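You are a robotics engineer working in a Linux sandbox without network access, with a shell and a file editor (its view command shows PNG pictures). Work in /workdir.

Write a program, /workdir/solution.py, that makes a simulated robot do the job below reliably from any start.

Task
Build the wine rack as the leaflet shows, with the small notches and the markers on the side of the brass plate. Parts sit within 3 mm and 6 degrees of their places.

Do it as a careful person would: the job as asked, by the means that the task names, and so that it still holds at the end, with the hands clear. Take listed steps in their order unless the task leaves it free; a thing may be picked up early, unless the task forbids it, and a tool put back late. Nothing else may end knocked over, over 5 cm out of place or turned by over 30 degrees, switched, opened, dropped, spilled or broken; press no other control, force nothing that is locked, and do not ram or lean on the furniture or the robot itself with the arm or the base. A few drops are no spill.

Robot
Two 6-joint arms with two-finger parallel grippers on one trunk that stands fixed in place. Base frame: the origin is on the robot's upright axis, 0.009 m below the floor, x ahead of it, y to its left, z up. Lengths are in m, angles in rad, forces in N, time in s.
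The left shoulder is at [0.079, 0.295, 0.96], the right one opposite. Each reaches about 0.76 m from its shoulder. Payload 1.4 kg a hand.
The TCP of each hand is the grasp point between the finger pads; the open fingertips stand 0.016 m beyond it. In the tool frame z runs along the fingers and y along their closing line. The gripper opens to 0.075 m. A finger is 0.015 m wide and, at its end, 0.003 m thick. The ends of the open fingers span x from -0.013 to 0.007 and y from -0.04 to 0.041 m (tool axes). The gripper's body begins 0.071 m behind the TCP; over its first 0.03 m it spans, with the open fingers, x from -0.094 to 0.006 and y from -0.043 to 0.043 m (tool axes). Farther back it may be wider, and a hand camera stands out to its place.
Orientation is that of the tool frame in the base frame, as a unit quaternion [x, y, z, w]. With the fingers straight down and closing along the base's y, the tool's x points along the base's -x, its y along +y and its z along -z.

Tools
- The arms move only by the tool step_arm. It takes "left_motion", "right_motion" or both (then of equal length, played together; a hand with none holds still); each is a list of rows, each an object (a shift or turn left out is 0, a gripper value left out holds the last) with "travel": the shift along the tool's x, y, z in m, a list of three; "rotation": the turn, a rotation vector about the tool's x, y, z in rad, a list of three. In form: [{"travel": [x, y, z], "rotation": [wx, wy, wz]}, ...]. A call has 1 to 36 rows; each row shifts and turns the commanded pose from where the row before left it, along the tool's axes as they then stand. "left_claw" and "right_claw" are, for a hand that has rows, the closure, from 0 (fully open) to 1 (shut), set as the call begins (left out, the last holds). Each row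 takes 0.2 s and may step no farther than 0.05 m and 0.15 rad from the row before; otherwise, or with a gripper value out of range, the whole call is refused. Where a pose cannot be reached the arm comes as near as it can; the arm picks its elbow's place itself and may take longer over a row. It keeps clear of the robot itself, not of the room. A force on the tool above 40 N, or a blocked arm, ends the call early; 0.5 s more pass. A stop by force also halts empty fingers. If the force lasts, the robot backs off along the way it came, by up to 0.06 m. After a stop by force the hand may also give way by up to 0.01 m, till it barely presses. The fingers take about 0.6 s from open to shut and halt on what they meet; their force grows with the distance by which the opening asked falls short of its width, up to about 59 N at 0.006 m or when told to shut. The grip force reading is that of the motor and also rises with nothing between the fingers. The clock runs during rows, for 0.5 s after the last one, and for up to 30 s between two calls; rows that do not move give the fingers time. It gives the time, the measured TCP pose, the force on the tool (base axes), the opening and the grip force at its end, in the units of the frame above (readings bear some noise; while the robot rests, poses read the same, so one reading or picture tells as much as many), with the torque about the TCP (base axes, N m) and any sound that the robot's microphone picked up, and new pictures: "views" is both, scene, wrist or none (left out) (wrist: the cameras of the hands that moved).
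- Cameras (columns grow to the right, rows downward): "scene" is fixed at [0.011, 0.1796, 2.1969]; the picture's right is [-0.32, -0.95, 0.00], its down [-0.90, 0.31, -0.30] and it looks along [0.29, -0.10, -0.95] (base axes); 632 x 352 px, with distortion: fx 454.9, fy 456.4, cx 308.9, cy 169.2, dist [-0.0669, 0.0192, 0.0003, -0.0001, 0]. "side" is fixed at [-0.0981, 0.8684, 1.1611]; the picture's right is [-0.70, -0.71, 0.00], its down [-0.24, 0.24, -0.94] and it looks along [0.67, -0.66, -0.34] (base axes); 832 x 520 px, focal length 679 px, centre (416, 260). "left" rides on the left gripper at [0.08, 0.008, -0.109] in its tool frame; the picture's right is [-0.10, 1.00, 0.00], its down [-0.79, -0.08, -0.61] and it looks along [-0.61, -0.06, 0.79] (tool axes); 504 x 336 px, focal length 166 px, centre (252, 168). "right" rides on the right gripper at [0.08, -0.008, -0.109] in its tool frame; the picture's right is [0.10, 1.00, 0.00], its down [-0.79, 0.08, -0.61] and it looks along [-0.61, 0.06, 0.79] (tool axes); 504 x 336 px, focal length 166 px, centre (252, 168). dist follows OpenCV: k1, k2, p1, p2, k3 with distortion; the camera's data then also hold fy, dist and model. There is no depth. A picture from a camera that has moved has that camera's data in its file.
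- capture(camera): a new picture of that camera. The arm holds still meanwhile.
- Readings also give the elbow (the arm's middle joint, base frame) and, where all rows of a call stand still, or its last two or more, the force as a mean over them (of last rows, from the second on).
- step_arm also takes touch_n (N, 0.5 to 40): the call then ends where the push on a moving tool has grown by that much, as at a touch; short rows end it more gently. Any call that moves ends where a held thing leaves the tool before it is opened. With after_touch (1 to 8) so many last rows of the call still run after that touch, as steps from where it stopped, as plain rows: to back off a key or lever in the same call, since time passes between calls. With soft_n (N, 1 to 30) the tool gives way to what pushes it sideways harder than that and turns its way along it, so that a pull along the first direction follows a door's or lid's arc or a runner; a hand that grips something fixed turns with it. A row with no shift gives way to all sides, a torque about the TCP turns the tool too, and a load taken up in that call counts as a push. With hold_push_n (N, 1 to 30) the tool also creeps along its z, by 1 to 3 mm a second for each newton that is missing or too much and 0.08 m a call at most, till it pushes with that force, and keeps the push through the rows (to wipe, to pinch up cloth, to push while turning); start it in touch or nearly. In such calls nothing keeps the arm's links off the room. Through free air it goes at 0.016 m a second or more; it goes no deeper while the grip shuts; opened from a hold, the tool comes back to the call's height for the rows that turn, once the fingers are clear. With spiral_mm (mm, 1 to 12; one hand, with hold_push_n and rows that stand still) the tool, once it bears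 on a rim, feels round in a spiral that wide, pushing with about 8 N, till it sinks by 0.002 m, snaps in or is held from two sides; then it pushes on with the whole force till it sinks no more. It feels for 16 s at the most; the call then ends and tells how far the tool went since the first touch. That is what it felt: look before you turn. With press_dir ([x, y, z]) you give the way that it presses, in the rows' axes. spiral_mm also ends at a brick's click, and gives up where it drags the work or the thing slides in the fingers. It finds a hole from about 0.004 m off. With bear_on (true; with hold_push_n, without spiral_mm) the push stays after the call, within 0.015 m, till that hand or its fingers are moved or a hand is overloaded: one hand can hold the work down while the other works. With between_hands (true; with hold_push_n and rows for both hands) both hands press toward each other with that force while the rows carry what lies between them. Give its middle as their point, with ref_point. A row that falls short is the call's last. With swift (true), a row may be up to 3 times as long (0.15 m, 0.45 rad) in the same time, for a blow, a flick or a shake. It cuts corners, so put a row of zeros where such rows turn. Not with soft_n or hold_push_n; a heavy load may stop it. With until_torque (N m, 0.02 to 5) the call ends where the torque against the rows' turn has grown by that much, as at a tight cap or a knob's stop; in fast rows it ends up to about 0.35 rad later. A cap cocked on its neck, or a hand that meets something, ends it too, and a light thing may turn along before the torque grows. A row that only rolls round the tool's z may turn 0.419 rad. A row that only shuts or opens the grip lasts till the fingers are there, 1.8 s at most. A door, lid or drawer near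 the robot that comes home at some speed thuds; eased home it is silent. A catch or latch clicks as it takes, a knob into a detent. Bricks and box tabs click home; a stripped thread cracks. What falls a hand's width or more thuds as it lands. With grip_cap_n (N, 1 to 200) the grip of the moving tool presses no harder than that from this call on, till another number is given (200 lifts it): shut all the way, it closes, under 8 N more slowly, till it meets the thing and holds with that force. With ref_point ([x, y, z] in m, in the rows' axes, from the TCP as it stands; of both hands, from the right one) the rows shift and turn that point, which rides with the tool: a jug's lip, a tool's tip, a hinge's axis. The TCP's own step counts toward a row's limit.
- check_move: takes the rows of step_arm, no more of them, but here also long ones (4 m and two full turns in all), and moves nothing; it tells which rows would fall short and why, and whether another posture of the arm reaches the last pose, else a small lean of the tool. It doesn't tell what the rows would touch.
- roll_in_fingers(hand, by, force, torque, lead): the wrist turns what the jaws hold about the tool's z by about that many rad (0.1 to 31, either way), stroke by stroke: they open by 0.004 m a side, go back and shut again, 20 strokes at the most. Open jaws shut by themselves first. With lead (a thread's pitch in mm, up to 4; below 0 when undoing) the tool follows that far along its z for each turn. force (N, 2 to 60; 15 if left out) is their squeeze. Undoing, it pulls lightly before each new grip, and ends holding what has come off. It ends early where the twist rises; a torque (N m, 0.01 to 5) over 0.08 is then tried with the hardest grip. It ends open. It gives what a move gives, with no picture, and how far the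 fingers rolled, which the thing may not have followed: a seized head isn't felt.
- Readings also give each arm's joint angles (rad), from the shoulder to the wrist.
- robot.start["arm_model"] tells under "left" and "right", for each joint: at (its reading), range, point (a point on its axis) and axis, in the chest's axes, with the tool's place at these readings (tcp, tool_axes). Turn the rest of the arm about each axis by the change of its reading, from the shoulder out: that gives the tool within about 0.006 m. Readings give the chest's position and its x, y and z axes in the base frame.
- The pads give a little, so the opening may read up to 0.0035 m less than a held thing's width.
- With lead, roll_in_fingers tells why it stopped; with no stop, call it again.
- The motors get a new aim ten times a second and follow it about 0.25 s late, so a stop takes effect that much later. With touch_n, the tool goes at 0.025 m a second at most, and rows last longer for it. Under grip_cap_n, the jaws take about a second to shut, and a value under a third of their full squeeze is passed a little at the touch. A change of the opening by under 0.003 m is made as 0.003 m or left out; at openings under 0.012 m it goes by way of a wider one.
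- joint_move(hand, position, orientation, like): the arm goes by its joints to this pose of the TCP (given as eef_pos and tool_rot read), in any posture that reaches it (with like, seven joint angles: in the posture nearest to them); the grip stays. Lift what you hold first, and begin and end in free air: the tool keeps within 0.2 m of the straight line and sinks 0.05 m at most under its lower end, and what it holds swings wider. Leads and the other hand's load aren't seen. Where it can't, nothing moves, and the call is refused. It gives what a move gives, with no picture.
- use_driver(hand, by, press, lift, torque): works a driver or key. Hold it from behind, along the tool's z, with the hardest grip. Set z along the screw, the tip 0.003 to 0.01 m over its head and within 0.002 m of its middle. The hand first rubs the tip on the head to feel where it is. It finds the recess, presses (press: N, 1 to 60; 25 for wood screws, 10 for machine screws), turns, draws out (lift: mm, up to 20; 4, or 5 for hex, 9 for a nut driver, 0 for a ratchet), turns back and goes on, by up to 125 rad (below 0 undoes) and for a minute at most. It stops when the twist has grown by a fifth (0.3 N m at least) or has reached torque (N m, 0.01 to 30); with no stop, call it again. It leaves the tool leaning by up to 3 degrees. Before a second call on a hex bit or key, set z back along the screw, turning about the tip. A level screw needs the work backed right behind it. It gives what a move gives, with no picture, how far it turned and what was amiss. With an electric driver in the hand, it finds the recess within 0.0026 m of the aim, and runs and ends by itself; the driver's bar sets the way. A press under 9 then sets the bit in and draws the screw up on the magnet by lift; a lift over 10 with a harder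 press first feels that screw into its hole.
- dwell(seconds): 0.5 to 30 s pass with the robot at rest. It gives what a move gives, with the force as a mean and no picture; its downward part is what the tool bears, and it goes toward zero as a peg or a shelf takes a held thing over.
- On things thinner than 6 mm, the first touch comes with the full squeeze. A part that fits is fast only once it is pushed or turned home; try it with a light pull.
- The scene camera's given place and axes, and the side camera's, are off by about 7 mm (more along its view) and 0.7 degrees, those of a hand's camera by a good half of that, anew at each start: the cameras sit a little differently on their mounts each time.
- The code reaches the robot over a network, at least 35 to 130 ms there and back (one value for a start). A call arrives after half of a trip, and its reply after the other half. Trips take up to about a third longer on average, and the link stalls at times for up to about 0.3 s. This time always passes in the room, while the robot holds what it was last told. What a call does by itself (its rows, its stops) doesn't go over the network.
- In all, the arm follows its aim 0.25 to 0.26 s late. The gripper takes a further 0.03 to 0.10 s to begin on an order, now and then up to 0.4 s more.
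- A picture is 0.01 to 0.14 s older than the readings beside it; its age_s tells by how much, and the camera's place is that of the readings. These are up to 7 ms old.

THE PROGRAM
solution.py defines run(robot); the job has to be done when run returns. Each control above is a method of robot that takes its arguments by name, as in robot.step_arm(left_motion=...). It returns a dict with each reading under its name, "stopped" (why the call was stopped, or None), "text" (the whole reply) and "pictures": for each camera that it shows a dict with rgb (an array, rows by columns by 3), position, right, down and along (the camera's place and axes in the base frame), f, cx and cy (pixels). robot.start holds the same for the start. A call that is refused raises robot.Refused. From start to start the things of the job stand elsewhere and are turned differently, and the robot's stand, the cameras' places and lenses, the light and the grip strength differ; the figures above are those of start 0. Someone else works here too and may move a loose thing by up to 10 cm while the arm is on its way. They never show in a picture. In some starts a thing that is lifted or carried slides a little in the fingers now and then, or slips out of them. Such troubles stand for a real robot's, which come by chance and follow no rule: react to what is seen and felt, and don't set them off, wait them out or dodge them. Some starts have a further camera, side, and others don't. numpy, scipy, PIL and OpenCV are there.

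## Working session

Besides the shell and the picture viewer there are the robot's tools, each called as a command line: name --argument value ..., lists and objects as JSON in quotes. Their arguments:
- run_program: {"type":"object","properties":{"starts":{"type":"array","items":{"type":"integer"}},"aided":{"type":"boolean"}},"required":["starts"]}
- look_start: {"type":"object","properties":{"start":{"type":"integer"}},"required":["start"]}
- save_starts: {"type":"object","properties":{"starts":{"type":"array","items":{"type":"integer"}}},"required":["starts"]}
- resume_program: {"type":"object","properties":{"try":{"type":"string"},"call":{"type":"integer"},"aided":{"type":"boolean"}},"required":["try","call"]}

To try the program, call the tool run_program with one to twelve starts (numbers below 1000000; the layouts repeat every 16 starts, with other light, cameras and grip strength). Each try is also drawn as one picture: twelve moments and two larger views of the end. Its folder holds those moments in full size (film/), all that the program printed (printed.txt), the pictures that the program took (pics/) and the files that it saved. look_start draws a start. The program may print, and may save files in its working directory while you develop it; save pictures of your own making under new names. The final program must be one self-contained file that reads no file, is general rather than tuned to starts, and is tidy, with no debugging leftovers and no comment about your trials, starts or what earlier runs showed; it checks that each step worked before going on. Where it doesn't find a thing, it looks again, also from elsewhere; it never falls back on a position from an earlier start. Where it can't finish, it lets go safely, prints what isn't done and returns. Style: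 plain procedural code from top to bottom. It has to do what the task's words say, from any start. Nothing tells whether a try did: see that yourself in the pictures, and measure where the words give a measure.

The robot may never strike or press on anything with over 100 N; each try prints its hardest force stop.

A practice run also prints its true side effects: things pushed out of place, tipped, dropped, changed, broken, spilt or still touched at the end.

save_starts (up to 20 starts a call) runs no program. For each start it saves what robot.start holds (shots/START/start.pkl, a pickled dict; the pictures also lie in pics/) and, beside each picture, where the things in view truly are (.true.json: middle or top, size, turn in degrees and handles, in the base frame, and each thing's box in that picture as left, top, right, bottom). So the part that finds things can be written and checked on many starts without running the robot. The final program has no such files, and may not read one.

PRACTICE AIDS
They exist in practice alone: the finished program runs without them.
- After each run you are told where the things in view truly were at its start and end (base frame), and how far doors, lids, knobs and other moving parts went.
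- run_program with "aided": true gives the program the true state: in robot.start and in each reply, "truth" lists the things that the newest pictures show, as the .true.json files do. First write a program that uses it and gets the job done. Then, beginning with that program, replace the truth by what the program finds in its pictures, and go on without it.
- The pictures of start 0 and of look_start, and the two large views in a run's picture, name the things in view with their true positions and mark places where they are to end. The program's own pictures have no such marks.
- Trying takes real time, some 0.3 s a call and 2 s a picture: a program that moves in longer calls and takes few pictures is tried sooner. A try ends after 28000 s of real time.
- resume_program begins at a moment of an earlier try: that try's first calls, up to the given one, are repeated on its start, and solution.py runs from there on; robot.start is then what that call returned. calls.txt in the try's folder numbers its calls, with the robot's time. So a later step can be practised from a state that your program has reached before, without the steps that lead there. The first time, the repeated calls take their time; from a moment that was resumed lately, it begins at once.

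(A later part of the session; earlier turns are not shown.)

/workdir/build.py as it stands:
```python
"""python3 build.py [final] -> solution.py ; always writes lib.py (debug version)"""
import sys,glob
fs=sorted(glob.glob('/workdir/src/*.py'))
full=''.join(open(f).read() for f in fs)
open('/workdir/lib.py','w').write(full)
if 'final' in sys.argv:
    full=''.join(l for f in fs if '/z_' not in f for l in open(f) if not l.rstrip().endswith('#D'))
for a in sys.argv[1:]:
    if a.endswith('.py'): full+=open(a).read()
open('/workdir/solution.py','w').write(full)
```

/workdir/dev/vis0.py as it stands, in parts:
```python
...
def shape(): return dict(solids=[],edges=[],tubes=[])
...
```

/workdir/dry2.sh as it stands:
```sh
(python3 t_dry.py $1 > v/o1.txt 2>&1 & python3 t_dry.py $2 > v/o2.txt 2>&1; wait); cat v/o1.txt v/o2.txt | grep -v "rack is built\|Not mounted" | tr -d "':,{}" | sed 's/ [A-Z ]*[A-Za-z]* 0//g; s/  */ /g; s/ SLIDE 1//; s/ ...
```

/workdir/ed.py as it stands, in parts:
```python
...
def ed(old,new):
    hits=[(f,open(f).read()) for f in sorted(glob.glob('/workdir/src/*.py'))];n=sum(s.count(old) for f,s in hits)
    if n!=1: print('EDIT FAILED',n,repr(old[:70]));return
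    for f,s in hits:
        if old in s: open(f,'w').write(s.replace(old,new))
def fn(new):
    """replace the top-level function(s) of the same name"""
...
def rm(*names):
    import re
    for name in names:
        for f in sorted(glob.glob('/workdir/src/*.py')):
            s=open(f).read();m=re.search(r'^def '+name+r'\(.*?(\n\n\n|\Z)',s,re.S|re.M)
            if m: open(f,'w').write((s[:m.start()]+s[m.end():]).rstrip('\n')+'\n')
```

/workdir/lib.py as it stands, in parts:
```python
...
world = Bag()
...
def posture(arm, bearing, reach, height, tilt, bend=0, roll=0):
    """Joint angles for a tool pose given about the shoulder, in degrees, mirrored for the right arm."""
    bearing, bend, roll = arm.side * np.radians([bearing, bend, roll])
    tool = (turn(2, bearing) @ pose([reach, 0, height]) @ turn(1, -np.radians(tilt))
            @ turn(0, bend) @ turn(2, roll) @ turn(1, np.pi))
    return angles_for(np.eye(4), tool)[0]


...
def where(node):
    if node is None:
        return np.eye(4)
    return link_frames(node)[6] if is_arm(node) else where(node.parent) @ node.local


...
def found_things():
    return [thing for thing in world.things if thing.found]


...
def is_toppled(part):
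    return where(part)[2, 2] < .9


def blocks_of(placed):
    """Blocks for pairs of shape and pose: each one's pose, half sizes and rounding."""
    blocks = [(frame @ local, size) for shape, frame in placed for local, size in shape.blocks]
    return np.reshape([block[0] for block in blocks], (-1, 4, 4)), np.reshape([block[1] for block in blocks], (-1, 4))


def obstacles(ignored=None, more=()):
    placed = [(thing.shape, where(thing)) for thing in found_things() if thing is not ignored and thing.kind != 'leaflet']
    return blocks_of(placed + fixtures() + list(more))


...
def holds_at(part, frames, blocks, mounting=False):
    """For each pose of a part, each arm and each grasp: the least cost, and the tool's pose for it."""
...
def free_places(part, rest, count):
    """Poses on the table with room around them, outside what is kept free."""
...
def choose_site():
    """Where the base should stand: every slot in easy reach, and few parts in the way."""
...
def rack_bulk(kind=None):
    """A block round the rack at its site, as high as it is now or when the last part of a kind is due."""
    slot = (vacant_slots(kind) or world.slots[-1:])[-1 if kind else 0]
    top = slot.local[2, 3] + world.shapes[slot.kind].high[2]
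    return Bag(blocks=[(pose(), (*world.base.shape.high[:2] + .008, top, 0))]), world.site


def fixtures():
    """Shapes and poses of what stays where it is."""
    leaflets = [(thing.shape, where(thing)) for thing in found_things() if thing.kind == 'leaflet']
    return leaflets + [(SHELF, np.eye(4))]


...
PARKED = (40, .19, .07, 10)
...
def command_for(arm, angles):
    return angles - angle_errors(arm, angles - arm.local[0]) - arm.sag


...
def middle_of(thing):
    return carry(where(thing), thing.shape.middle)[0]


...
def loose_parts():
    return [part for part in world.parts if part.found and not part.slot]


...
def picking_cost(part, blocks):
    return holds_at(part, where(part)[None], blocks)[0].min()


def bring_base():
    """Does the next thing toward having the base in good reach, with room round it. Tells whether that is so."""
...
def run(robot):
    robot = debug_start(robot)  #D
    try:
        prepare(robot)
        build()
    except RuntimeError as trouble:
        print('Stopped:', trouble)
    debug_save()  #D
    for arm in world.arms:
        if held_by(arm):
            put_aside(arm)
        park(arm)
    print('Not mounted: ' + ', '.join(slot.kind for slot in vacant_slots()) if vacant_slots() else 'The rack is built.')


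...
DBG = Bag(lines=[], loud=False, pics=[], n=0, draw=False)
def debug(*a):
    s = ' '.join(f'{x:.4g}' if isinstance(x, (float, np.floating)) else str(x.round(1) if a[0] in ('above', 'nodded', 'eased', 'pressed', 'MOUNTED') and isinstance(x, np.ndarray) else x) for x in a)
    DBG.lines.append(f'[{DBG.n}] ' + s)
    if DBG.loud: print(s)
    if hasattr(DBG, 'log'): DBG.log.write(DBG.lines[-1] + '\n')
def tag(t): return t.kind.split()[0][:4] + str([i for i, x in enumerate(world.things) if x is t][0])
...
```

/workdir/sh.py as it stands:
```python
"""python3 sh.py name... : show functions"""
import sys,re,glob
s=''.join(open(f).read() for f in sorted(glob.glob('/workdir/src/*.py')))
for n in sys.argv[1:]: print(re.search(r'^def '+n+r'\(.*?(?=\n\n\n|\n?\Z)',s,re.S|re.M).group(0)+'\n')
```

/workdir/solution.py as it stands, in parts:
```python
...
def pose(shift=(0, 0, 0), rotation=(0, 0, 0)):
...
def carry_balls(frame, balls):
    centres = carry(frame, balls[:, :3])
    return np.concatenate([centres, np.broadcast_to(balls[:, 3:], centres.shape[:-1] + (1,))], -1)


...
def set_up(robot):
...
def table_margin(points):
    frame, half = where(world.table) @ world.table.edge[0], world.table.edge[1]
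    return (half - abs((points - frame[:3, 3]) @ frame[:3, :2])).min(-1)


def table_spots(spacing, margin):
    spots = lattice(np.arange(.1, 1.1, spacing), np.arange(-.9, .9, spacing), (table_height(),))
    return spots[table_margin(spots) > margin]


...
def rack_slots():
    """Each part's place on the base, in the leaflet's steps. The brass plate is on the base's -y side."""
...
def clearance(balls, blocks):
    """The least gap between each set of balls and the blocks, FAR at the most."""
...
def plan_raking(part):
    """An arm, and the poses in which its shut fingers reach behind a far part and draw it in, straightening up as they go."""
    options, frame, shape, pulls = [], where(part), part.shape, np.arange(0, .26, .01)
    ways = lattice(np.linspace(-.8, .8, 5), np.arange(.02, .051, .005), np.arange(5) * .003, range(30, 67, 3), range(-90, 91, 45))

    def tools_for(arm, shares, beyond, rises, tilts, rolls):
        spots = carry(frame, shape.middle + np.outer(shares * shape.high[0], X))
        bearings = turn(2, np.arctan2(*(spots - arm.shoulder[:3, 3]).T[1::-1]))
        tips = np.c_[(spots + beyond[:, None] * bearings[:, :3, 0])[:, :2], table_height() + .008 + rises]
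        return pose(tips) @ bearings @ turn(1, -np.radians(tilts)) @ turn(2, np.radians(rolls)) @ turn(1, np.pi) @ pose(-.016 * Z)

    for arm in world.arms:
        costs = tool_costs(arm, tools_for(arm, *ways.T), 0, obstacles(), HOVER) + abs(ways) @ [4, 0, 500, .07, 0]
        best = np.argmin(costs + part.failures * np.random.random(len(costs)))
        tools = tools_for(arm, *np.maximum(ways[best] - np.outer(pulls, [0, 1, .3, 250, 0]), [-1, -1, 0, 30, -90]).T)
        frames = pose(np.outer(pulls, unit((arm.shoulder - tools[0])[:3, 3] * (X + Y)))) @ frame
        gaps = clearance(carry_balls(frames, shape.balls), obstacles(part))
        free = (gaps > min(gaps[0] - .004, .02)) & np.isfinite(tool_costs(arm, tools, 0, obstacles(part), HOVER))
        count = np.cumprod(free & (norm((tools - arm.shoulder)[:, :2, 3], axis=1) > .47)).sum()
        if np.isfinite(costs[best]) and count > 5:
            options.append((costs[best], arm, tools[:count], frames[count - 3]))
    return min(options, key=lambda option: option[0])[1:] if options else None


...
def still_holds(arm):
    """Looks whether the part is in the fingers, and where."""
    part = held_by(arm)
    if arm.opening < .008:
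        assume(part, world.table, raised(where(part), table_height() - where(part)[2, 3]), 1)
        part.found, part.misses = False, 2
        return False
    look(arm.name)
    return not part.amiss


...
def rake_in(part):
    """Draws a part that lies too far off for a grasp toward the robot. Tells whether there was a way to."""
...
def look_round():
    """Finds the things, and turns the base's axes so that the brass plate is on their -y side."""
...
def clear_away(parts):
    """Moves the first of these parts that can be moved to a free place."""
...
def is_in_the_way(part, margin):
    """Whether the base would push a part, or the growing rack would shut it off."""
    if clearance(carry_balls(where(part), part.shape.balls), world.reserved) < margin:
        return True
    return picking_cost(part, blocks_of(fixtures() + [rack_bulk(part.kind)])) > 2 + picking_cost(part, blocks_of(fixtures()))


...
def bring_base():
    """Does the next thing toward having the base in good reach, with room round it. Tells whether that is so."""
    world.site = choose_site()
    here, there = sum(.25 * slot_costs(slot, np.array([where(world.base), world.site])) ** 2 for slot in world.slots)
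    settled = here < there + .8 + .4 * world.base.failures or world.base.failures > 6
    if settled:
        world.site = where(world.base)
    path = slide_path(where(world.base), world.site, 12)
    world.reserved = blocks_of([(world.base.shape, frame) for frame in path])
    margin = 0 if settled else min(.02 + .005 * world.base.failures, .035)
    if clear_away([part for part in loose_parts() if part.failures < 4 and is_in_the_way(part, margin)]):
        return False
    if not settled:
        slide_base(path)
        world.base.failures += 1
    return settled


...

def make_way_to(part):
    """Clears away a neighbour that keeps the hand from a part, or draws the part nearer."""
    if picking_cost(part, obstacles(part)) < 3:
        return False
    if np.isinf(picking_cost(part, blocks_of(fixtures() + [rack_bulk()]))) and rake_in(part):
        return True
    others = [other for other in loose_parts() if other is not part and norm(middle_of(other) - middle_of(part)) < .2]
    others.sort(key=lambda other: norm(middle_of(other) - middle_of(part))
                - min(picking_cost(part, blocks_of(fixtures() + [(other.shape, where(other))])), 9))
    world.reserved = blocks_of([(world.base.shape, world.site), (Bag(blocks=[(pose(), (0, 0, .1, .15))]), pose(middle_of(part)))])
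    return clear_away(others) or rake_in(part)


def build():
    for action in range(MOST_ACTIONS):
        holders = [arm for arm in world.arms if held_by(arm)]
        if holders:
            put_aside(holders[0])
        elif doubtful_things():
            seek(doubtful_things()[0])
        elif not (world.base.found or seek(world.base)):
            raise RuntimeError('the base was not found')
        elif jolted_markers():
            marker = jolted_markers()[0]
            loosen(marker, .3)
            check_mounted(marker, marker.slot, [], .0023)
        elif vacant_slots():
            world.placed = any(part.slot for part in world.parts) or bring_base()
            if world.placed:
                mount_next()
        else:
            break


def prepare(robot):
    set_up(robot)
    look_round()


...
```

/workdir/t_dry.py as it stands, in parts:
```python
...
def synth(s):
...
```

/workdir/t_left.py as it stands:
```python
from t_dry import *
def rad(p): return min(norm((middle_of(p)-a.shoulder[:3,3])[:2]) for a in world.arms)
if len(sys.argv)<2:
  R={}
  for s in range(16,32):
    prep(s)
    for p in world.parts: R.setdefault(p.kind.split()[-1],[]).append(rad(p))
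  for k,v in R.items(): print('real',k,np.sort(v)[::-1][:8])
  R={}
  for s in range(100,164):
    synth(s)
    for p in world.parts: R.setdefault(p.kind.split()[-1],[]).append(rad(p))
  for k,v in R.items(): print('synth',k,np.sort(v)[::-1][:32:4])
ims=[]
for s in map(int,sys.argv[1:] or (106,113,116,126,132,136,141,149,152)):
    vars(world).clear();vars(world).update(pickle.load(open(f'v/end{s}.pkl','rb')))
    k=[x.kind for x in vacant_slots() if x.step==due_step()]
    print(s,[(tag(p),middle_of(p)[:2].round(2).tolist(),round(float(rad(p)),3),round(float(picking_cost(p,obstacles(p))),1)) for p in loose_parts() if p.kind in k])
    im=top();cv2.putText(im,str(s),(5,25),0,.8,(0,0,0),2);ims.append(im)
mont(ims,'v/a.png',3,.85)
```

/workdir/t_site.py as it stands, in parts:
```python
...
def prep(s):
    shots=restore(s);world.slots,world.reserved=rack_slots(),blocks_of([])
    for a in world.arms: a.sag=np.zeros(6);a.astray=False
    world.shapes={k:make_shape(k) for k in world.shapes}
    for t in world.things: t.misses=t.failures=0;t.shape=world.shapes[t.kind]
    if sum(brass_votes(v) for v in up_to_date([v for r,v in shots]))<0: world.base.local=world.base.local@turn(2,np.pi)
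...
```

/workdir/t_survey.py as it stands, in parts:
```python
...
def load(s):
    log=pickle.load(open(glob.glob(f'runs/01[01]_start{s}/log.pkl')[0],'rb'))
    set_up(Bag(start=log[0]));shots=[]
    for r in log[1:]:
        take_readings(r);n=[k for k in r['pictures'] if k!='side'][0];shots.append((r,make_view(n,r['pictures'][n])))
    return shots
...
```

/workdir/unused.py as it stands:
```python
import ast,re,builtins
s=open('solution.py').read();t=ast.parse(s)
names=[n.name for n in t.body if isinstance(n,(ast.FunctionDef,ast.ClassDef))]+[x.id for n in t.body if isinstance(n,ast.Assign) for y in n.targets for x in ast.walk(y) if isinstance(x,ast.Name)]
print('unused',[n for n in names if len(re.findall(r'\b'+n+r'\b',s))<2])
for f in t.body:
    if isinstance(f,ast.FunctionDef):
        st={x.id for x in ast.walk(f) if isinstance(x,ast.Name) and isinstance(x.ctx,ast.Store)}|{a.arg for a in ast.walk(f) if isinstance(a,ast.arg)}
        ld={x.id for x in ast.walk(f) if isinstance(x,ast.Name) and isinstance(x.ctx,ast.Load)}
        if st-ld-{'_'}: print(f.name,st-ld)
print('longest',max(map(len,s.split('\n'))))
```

View /workdir/v/a.png

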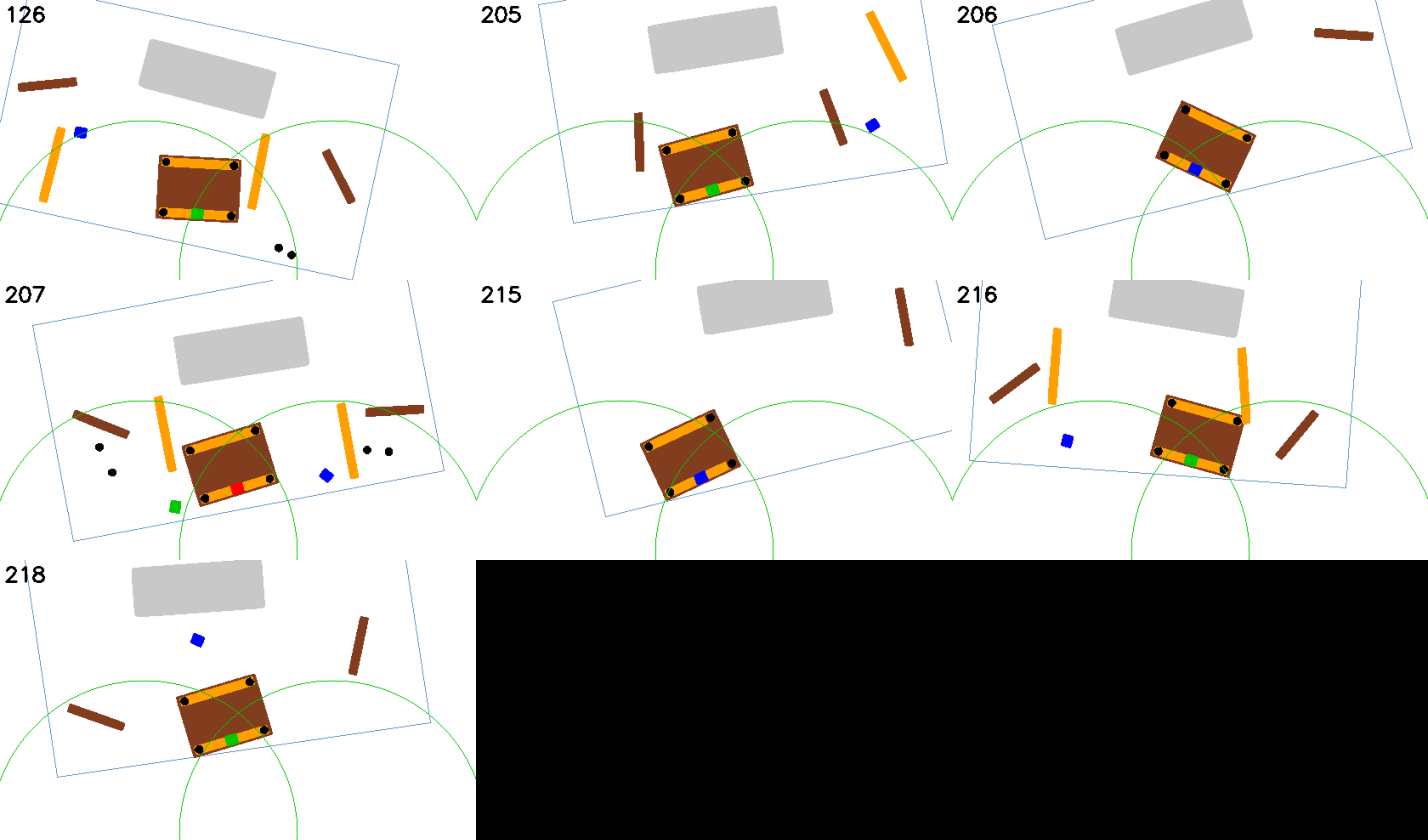

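```bash
cd /workdir && cat > t_x.py <<'E'
from t_dry import *
def ld(s): vars(world).clear();vars(world).update(pickle.load(open(f'v/end{s}.pkl','rb')))
for s,nm in((207,'gree19'),(216,'bott6'),(218,'blue20'),(205,'neck4'),(206,'top9')):
  ld(s);site=world.site;p=[p for p in loose_parts() if tag(p)==nm][0];print(s,middle_of(p),[holds_at(p,where(p)[None],B)[0].min(2).ravel() for B in(obstacles(p),blocks_of(fixtures()+[rack_bulk()]),blocks_of(fixtures()))])
  synth(s);world.site=site;p=[p for p in loose_parts() if tag(p)==nm][0]
  for c in(1,.4):
    world.caution=c
    print('   ',c,middle_of(p),[holds_at(p,where(p)[None],B)[0].min(2).ravel() for B in(obstacles(p),blocks_of(fixtures()+[rack_bulk(p.kind)]),blocks_of(fixtures()))])
E
python3 t_x.py
```

```text
207 [0.211 0.199 0.761] [array([inf, inf]), array([inf, inf]), array([0.403,   inf])]
    1 [0.21  0.199 0.761] [array([inf, inf]), array([inf, inf]), array([0.408,   inf])]
    0.4 [0.21  0.199 0.761] [array([inf, inf]), array([inf, inf]), array([0.408,   inf])]
216 [ 0.596 -0.172  0.771] [array([inf, inf]), array([inf, inf]), array([  inf, 0.382])]
    1 [ 0.596 -0.172  0.771] [array([  inf, 0.821]), array([inf, inf]), array([  inf, 0.381])]
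    0.4 [ 0.596 -0.172  0.771] [array([  inf, 0.821]), array([inf, inf]), array([  inf, 0.381])]
218 [0.677 0.129 0.75 ] [array([inf, inf]), array([inf, inf]), array([1.969,   inf])]
    1 [0.677 0.129 0.75 ] [array([inf, inf]), array([inf, inf]), array([1.969,   inf])]
    0.4 [0.677 0.129 0.75 ] [array([inf, inf]), array([inf, inf]), array([1.969,   inf])]
205 [ 0.785 -0.548  0.768] [array([inf, inf]), array([inf, inf]), array([inf, inf])]
    1 [ 0.784 -0.548  0.767] [array([inf, inf]), array([inf, inf]), array([inf, inf])]
    0.4 [ 0.784 -0.548  0.767] [array([inf, inf]), array([inf, inf]), array([inf, inf])]
206 [ 0.822 -0.489  0.757] [array([inf, inf]), array([inf, inf]), array([inf, inf])]
    1 [ 0.823 -0.489  0.758] [array([inf, inf]), array([inf, inf]), array([inf, inf])]
    0.4 [ 0.823 -0.489  0.758] [array([inf, inf]), array([inf, inf]), array([inf, inf])]
```

```bash
cd /workdir && grep -n "reserved" src/*.py | cut -c1-170; python3 sh.py blocks_of put_aside; cat > t_x.py <<'E'
from t_dry import *
ca=lib.clear_away
def f(parts):
    r=ca(parts)
    if parts and not r:
        for p in parts:
            print('uncleared',tag(p),picking_cost(p,obstacles(p)),len(free_places(p,np.eye(4),500)),[(tag(o),round(float(c),2)) for o in found_things() if o is not p and (c:=picking_cost(p,blocks_of(fixtures()+[(o.shape,where(o))]))-picking_cost(p,blocks_of(fixtures())))>.01])
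    return r
lib.clear_away=f
for s in map(int,sys.argv[1:]):
    print(s);synth(s);world.caution=1;[setattr(t,"checked_at",0) for t in world.things];DBG.lines=[]
    for a in world.arms: a.angles=a.command=command_for(a,posture(a,*PARKED))
    world.site,world.placed=choose_site(),False
    while not lib.bring_base(): pass
    print([l[4:22] for l in DBG.lines if 'MOVE' in l or 'SLIDE' in l])
E
(python3 t_x.py 207 218 > v/o1.txt 2>&1 & python3 t_x.py 216 > v/o2.txt 2>&1; wait); cat v/o1.txt v/o2.txt
```

```text
src/c_estimate.py:47:    world.slots, world.reserved = rack_slots(), blocks_of([])
src/f_plan.py:170:    room = np.minimum(clearance(balls, obstacles(part)), clearance(balls, world.reserved))
src/i_run.py:134:    if clearance(carry_balls(where(part), part.shape.balls), world.reserved) < margin:
src/i_run.py:152:    world.reserved = blocks_of([(world.base.shape, frame) for frame in path])
src/i_run.py:165:    world.reserved = blocks_of([(world.base.shape, world.site)])
src/i_run.py:201:    world.reserved = blocks_of([(world.base.shape, world.site), (Bag(blocks=[(pose(), (0, 0, .1, .18))]), pose(middle_of(part)))])
def blocks_of(placed):
    """Blocks for pairs of shape and pose: each one's pose, half sizes and rounding."""
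    blocks = [(frame @ local, size) for shape, frame in placed for local, size in shape.blocks]
    return np.reshape([block[0] for block in blocks], (-1, 4, 4)), np.reshape([block[1] for block in blocks], (-1, 4))

def put_aside(arm):
    """Sets the held part down as it is held: on a free place of the table, or else on whatever is under it."""
    part = held_by(arm)
    for attempt in range(3):
        if held_by(arm) and (still_holds(arm) or part.found):
            debug('ASIDE', tag(part))  #D
            places = free_places(part, nearest_rest(part), 600)
            tools = raised(places, .004) @ inv(part.local)
            costs = tool_costs(arm, tools, approach_opening(arm.opening), obstacles(part, [rack_bulk()]), HOVER)
            if np.isfinite(costs).any():
                goal = inv(where(world.table)) @ places[(costs + place_costs(part, places)).argmin()]
                set_down(Bag(arm=arm, part=part, onto=world.table, goal=goal))
    if held_by(arm):
        debug('LOWERED', tag(part))  #D
        balls = carry_balls(raised(where(part), np.arange(0, -.5, -.003)), part.shape.balls)
        free = (clearance(balls, obstacles(part)) > 0) & (balls[..., 2].min(1) > table_height())
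        withdraw(arm, -.003 * np.cumprod(free[1:]).sum())
        let_go(arm, world.table)
        withdraw(arm, HOVER)
        part.misses = 2

207
uncleared gree19 inf 500 [('bott6', 0.55), ('bott7', 1.49), ('post16', inf)]
uncleared gree19 inf 500 [('base0', 0.3), ('bott6', 0.55), ('bott7', 1.49), ('post16', inf)]
['MOVE bott5 left ta', 'MOVE post14 left t', 'MOVE red18 left ta', 'MOVE blue20 right ', 'MOVE post12 right ', 'SLIDE [(0, 12, 22)']
218
uncleared blue20 inf 500 [('base0', 0.41), ('post14', inf), ('post16', 0.12)]
uncleared blue20 inf 500 [('base0', 0.17), ('post14', inf), ('post16', 0.12)]
['MOVE bott3 left ta', 'MOVE neck6 right t', 'MOVE post15 left t', 'MOVE post16 left t', 'MOVE red18 right t', 'MOVE gree19 left t', 'SLIDE [(1, 11, 45)']
216
uncleared bott6 0.8223796092515485 0 [('bott7', 0.44)]
uncleared bott6 0.8223796092515485 37 [('base0', 0.01), ('bott7', 0.44)]
['MOVE bott5 right t', 'MOVE red18 right t', 'MOVE gree19 left t', 'MOVE blue20 left t', 'SLIDE [(0, 12, 24)']
```

```bash
cd /workdir && cat > e1.py <<'E'
from ed import *
ed("rack_slots(), blocks_of([])","rack_slots(), []")
ed("part.shape.balls), world.reserved) < margin","part.shape.balls), blocks_of(world.reserved)) < margin")
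ed("world.reserved = blocks_of([(world.base.shape, frame) for frame in path])","world.reserved = [(world.base.shape, frame) for frame in path]")
ed("world.reserved = blocks_of([(world.base.shape, world.site)])","world.reserved = [(world.base.shape, world.site)]")
ed('''    if clear_away([part for part in loose_parts() if part.failures < 4 and is_in_the_way(part, margin)]):
''','''    in_the_way = [part for part in loose_parts() if part.failures < 4 and is_in_the_way(part, margin)]
    if clear_away(in_the_way) or any(make_way_to(part) for part in in_the_way):
''')
ed('''            part.found, part.misses = False, 2
    part.failures += .5
    return True''','''            part.found, part.misses = False, 2
    return True''')
fn('''def make_way_to(part):
    """Clears away a neighbour that keeps the hand from a part, or draws the part nearer."""
    if picking_cost(part, obstacles(part)) < 3:
        return False
    fixed = fixtures() + [(thing.shape, where(thing)) for thing in [world.base] + [other for other in world.parts if other.slot]]
    alone = picking_cost(part, blocks_of(fixed))
    others = [other for other in loose_parts() if other is not part]
    if np.isinf(alone):
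        hindrance = np.array([.2 - norm(middle_of(other) - middle_of(part)) for other in others])
    else:
        hindrance = np.array([picking_cost(part, blocks_of(fixed + [(other.shape, where(other))])) - alone for other in others])
    neighbours = [others[index] for index in np.argsort(-hindrance) if hindrance[index] > 1e-6]
    world.reserved.append((Bag(blocks=[(pose(), (0, 0, .1, .18))]), pose(middle_of(part))))
    helped = np.isinf(alone) and rake_in(part) or clear_away(neighbours) or rake_in(part)
    world.reserved.pop()
    part.failures += .5 * helped
    return helped


def free_places(part, rest, count):
    """Poses on the table with room around them, outside what is kept free; tighter and farther ones on a crowded table."""
    spots = table_spots(.01, .04)
    reach = np.min([norm(spots[:, :2] - arm.shoulder[:2, 3], axis=1) for arm in world.arms], 0)
    for farthest, least_room in ((.6, .03), (.68, .018)):
        near = spots[(reach < farthest) & (spots[:, 0] > .22)]
        frames = pose(near[world.random.integers(len(near), size=25 * count)],
                      world.random.uniform(0, 2 * np.pi, (25 * count, 1)) * Z) @ rest
        balls = carry_balls(frames, part.shape.balls[::2])
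        frames = frames[(clearance(balls, obstacles(part, world.reserved)) > least_room) & (table_margin(balls[..., :3]).min(1) > .025)]
        if len(frames) > count / 8:
            break
    return frames[:count]
''')
ed("part.failures * np.random.random(len(costs))","part.failures * world.random.random(len(costs))")
E
python3 e1.py; sed -i 's/rack_slots(),blocks_of(\[\])/rack_slots(),[]/' t_site.py; python3 build.py; cp final_v2.py solution.py; sh dry2.sh "207 218 16" "216 116 132"
```

```text
207 63s MOVE 26|218 69s MOVE 27|16 66s MOVE 26|216 58s MOVE 25 RAKE 1|116 70s MOVE 27|132 70s MOVE 27
```

```bash
cd /workdir && mkdir -p dr && cp lib.py dr/ && (nohup sh dry2.sh "$(seq 300 331)" "$(seq 332 363)" > v/dry_all.txt 2>&1 &) ; sleep 5; python3 sh.py still_holds carry_out seek doubtful_things lift set_down slide_base; sed -n 1,30p final_v2.py; grep -n "#" final_v2.py | cut -c1-150
```

```text
def still_holds(arm):
    """Looks whether the part is in the fingers, and where."""
    part = held_by(arm)
    if arm.opening < .008:
        assume(part, world.table, raised(where(part), table_height() - where(part)[2, 3]), 1)
        part.found, part.misses = False, 2
        debug('DROPPED', tag(part))  #D
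        return False
    look(arm.name)
    return not part.amiss

def carry_out(move):
    debug('MOVE', tag(move.part), move.arm.name, 'slot' if move.slot else 'table', move.cost, (where(move.onto) @ move.goal)[:3, 3])  #D
    park(other_arm(move.arm))
    if not (take_hold(move) and (mount(move) if move.slot else lift(move.arm) and set_down(move))):
        debug('FAILED', tag(move.part))  #D
        move.part.failures += 1

def seek(thing):
    """Looks again for a thing that did not show where it was expected, from above and from close by."""
    debug('SEEK', tag(thing), thing.found)  #D
    before, last_seen, size, views = where(thing), middle_of(thing), norm(thing.shape.high) / 2 + .015, []
    for attempt in range(1 + thing.found):
        views += look_at(last_seen, views, size)
        if thing.found and thing.in_view and not thing.amiss:
            thing.misses = 0
            return True
    thing.found, thing.slot = False, None
    for arm in world.arms:
        park(arm)
    views.append(look('scene'))
    spots = len(views[1:]) * [last_seen]
    for attempt in range(9):
        if detect(thing, views, thing is not world.base) and sum(norm(spot - middle_of(thing)) < .04 for spot in spots) > 1:
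            break
        spots.append(middle_of(thing) if thing.found else least_seen_spot(views, last_seen))
        thing.found = False
        views += look_at(spots[-1], views, size)
    if thing is world.base and thing.found and where(thing)[:3, 0] @ before[:3, 0] < 0:
        assume(thing, world.table, where(thing) @ turn(2, np.pi), .5)
    thing.misses = 0
    debug('SOUGHT', tag(thing), thing.found, to_six(where(thing)))  #D
    return thing.found

def doubtful_things():
    """The things that views have failed to show, other than those that carry the rack."""
    return [thing for thing in world.things if thing.misses > 1 and not is_built_over(thing)]

def lift(arm):
    """Lifts the held part, and tells whether it came free. One that takes the rack along is put back."""
    part, before = held_by(arm), where(arm)
    rack = np.vstack([carry_balls(where(thing), thing.shape.balls) for thing in world.things
                      if thing is world.base or thing.slot])
    if clearance(rack, blocks_of([(part.shape, where(part))])) < -.002 and not world.base.amiss:
        withdraw(arm, .025)
        if still_holds(arm) and world.base.amiss:
            debug('STUCK', tag(part))  #D
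            ease(arm, before, .003)
            let_go(arm, world.base)
            withdraw(arm, HOVER)
            return False
    withdraw(arm, before[2, 3] + HOVER - where(arm)[2, 3])
    return part.found and still_holds(arm)

def set_down(move):
    arm, part = move.arm, move.part
    if not (travel_to(arm, aim(move, HOVER)) and (still_holds(arm) or part.found)):
        return False
    if debug_drop(move): return still_holds(arm)  #D
    if not settle_at(arm, aim(move, .008), .005) or not press(arm, aim(move, -.002), 2):
        return False
    debug('down', 1000 * height_over_goal(move))  #D
    let_go(arm, world.table)
    constrain(part, where(world.table) @ move.goal, pose(where(part)[:3, 3]), [1, 1, .0002, .002, .002, 1])
    withdraw(arm, HOVER)
    look(arm.name)
    return not part.amiss

def slide_base(path):
    """Draws the base along a path by two of its pegs, as far as the hands can follow."""
    count, holds = plan_slide(path, obstacles())
    debug('SLIDE', holds and [(hold.peg, int(hold.steps), round(hold.cost)) for hold in holds])  #D
    if not holds:
        return
    park(world.arms[1])
    if all(reach_for(arm, world.base, hold.local, 2 * PEG_RADIUS) for arm, hold in zip(world.arms, holds)):
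        grips = [inv(where(world.base)) @ where(arm) for arm in world.arms]
        frames = slide_path(where(world.base), path[count - 1], 29)
        paths = [np.array([command_for(arm, angles) for angles in angles_for(arm.parent.local, frames @ grip)[0]])
                 for arm, grip in zip(world.arms, grips)]
        if step(world.arms, [shaken(path) for path in paths]):
            debug('lag', [np.round(1000 * (arm.angles - arm.command)) for arm in world.arms])  #D
            step(world.arms, [shaken(np.linspace(arm.command, 2 * arm.command - arm.angles, 6)) for arm in world.arms])
        for arm in world.arms:
            ease(arm, where(arm))
        before = np.array([(where(world.base) @ grip)[:3, 3] for grip in grips]) * [1, 1, 0]
        after = np.array([where(arm)[:3, 3] for arm in world.arms]) * [1, 1, 0]
        swing = np.arctan2(*(after[1] - after[0])[1::-1]) - np.arctan2(*(before[1] - before[0])[1::-1])
        assume(world.base, world.table, pose(after.mean(0), swing * Z) @ pose(-before.mean(0)) @ where(world.base), 1)
    for arm in world.arms:
        if arm.opening < .02:
            set_opening(arm, approach_opening(arm.opening))
            withdraw(arm, HOVER)
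            look(arm.name)
    debug('slid', to_six(inv(world.site) @ where(world.base)))  #D

"""Builds the wine rack.

The program finds the parts by fitting their outlines to the pictures, and learns the errors of
the arms from the same fits. It slides the base to where both arms reach every peg, then mounts
the parts in the leaflet's order, looking before and after each grasp and each insertion.
Poses are 4 x 4 matrices; small motions are six numbers, a shift and then a rotation vector.
"""
from types import SimpleNamespace as Bag

import cv2
import numpy as np
from numpy.linalg import inv, norm
from scipy.linalg import block_diag
from scipy.spatial.transform import Rotation

world = Bag()

# ---------------------------------------------------------------- poses

X, Y, Z = np.eye(3)


def unit(v):
    return v / (norm(v, axis=-1, keepdims=True) + 1e-12)


def pose(shift=(0, 0, 0), rotation=(0, 0, 0)):
    shift, rotation = np.broadcast_arrays(np.asarray(shift, float), np.asarray(rotation, float))
    result = np.zeros(shift.shape[:-1] + (4, 4))
    matrices = Rotation.from_rotvec(rotation.reshape(-1, 3).copy()).as_matrix()
18:# ---------------------------------------------------------------- poses
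84:# ---------------------------------------------------------------- the arms' kinematics
159:# ---------------------------------------------------------------- shapes of the things and of the robot
296:# ---------------------------------------------------------------- what is known, and how well
297:#
298:# One Kalman filter holds all poses. Each node has a pose in its parent's axes and six numbers of
299:# error. An arm has its joints' offsets, their give under weight and their passing play instead.
347:        spread[arm.parent.span.start, arm.span.start + 3] = .24 * ARM_SPREAD[0, 3]  # the wrist errs about the TCP
458:# ---------------------------------------------------------------- pictures
460:# Colour, mean and spread of (red/green, blue/green, brightness) as logarithms against the table's,
461:# correlation of the first two, weight.
551:# ---------------------------------------------------------------- fitting outlines to a picture
830:# ---------------------------------------------------------------- finding things
1064:# ---------------------------------------------------------------- planning
1438:# ---------------------------------------------------------------- moving the arms
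1597:# ---------------------------------------------------------------- handling parts
1893:# ---------------------------------------------------------------- the job
```

```bash
cd /workdir && rm -r dr; cat > e1.py <<'E'
from ed import *
ed('''        debug('DROPPED', tag(part))  #D
''','''        debug('DROPPED', tag(part))  #D
        print(f'The {part.kind} slipped out of the fingers.')
''')
ed('''    thing.misses = 0
    debug('SOUGHT\'''','''    if not thing.found or is_toppled(thing):
        print(f'The {thing.kind} has toppled over.' if thing.found else f'The {thing.kind} was not found.')
    thing.misses = 0
    debug('SOUGHT\'''')
ed('''    except RuntimeError as trouble:
''','''    except (RuntimeError, ValueError, IndexError, cv2.error) as trouble:
        debug('EXC', traceback.format_exc()[-600:])  #D
''')
E
python3 e1.py; python3 sh.py is_toppled look_round look_at prepare; sleep 560
```

```text
def is_toppled(part):
    return where(part)[2, 2] < .9

def look_round():
    """Finds the things, and turns the base's axes so that the brass plate is on their -y side."""
    for arm in world.arms:
        park(arm)
    shots = [photograph('scene')]
    for arm in world.arms:
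        for lookout in LOOKOUTS:
            travel(arm, posture(arm, *lookout))
            shots.append(photograph(arm.name))
        park(arm)
    study(shots)
    for thing in world.things:
        thing.misses = 0 if thing.found else 2
    if not (world.base.found or seek(world.base)):
        raise RuntimeError('the base was not found')
    votes = sum(brass_votes(view) for view in up_to_date([view for reply, view in shots]))
    for side in (-1, 1, -1, 1):
        if abs(votes) < 30:
            votes += sum(brass_votes(view) for view in look_at(plate_spots(side).mean(0), [], .001))
    debug('brass', votes)  #D
    if votes < 0:
        assume(world.base, world.table, where(world.base) @ turn(2, np.pi), .3)

def look_at(spot, earlier, size):
    """Views a spot from close by and from a new side. Gives the view in a list, which is empty if there is none."""
    options = []
    for arm in world.arms:
        angles = world.random.uniform([-1.3, -.3, -.8, -1.9, -.7, -1.6], [1.3, 1.1, .9, -.25, .7, 1.6], (4000, 6))
        cameras = chain(arm.parent.local, angles)[6] @ world.cameras[arm.name].local
        eyes, local = cameras[:, :3, 3], carry(inv(cameras), spot[None])[:, 0]
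        costs = 12 * abs(norm(local, axis=1) - .17 - size) + 4 * norm(unit(local) - unit(Z - .35 * Y), axis=1)
        for view in earlier:
            costs += 2 * np.exp(-4 * norm(unit(eyes - spot) - unit(view.frame[:3, 3] - spot), axis=1) ** 2)
        best = np.argsort(costs + 9 * (table_margin(eyes) < -.08))[:60]
        for index in best[route_gaps(arm, angles[best]) > .035]:
            ray = spot - eyes[index]
            if cast(found_things(), eyes[index], ray[None])[0][0] > 1 - size / norm(ray):
                options.append((costs[index], arm, angles[index]))
    for cost, arm, angles in sorted(options, key=lambda option: option[0])[:3]:
        if park(other_arm(arm)) and travel(arm, angles):
            return [look(arm.name)]
    return []

def prepare(robot):
    if DBG.resumed: return  #D
    set_up(robot)
    look_round()
```

```bash
cd /workdir && while pgrep -f t_dry.py >/dev/null && [ ! -s v/dry_all.txt ]; do sleep 10; done; cat v/dry_all.txt;  python3 t_left.py $(grep -h "vacant [1-9]" v/o1.txt v/o2.txt | cut -d' ' -f1)
```

```text
Still running in the background as job /tmp/bash_jobs.1000/4fa8671af659 (pid 13462).
```

```bash
cd /workdir && cat /tmp/bash_jobs.1000/4fa8671af659/stdout | sed 's/ [0-9]*s MOVE//g'
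```

```text
300 25|301 23|302 24 RAKE 1|303 25|304 27|305 26|Stopped no top bar can be brought to the rack|306 92s vacant 1 MOVE 27|307 26 RAKE 1|308 27|309 24|310 24|311 24|312 25|313 27|314 27|315 26|316 31|Stopped no neck rail can be brought to the rack|317 51s vacant 5 MOVE 19|Stopped no top bar can be brought to the rack|318 82s vacant 1 MOVE 27|319 27|320 26|321 24|322 25|323 23 RAKE 1|324 26|325 23|326 23|327 28|328 27 RAKE 1|329 27|330 28|331 25|332 23|333 28 SLIDE 2|334 25|335 24|Stopped no top bar can be brought to the rack|336 65s vacant 1 MOVE 24|337 27 SLIDE 2|338 26|339 24 RAKE 1|340 28 RAKE 1|341 23|342 24|343 26|344 29|345 26 RAKE 1|346 27|347 24|348 25|349 23|350 25 RAKE 1|351 25|352 25|353 28|354 26|355 22|356 26|357 24|358 22|359 27|360 28|361 27 RAKE 1|Stopped no post can be brought to the rack|362 56s vacant 6 MOVE 19|363 28
306 [('top9', [0.82, 0.53], 0.795, inf)]
317 [('neck4', [0.82, -0.54], 0.803, inf), ('bott7', [0.52, 0.33], 0.459, 0.3)]
318 [('top9', [0.83, -0.37], 0.77, inf)]
336 [('top9', [0.82, -0.42], 0.773, inf)]
362 [('post17', [0.81, -0.22], 0.754, inf)]
```

```bash
cd /workdir && cat > e1.py <<'E'
from ed import *
ed('''        prepare(robot)
''','''        debug_prepare(robot)  #D
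        set_up(robot)
        look_round()
''')
rm('prepare')
E
python3 e1.py; cat >> src/z_debug.py <<'E'
def debug_prepare(robot):
    if DBG.resumed: globals().update(set_up=lambda r: None, look_round=lambda: None)
E
python3 build.py final; cp solution.py final_v3.py; grep -n "DBG\|debug\|traceback\|tag(\|pickle\|open(" solution.py; python3 unused.py | head -1; tail -45 solution.py; diff final_v2.py final_v3.py | grep -c "^[<>]"
```

```text
unused ['run']
    if np.isinf(alone):
        hindrance = np.array([.2 - norm(middle_of(other) - middle_of(part)) for other in others])
    else:
        hindrance = np.array([picking_cost(part, blocks_of(fixed + [(other.shape, where(other))])) - alone for other in others])
    neighbours = [others[index] for index in np.argsort(-hindrance) if hindrance[index] > 1e-6]
    world.reserved.append((Bag(blocks=[(pose(), (0, 0, .1, .18))]), pose(middle_of(part))))
    helped = np.isinf(alone) and rake_in(part) or clear_away(neighbours) or rake_in(part)
    world.reserved.pop()
    part.failures += .5 * helped
    return helped


def build():
    for action in range(MOST_ACTIONS):
        holders = [arm for arm in world.arms if held_by(arm)]
        if holders:
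            put_aside(holders[0])
        elif doubtful_things():
            seek(doubtful_things()[0])
        elif not (world.base.found or seek(world.base)):
            raise RuntimeError('the base was not found')
        elif jolted_markers():
            marker = jolted_markers()[0]
            loosen(marker, .3)
            check_mounted(marker, marker.slot, [], .0023)
        elif vacant_slots():
            world.placed = any(part.slot for part in world.parts) or bring_base()
            if world.placed:
                mount_next()
        else:
            break


def run(robot):
    try:
        set_up(robot)
        look_round()
        build()
    except (RuntimeError, ValueError, IndexError, cv2.error) as trouble:
        print('Stopped:', trouble)
    for arm in world.arms:
        if held_by(arm):
            put_aside(arm)
        park(arm)
    print('Not mounted: ' + ', '.join(slot.kind for slot in vacant_slots()) if vacant_slots() else 'The rack is built.')
70
```

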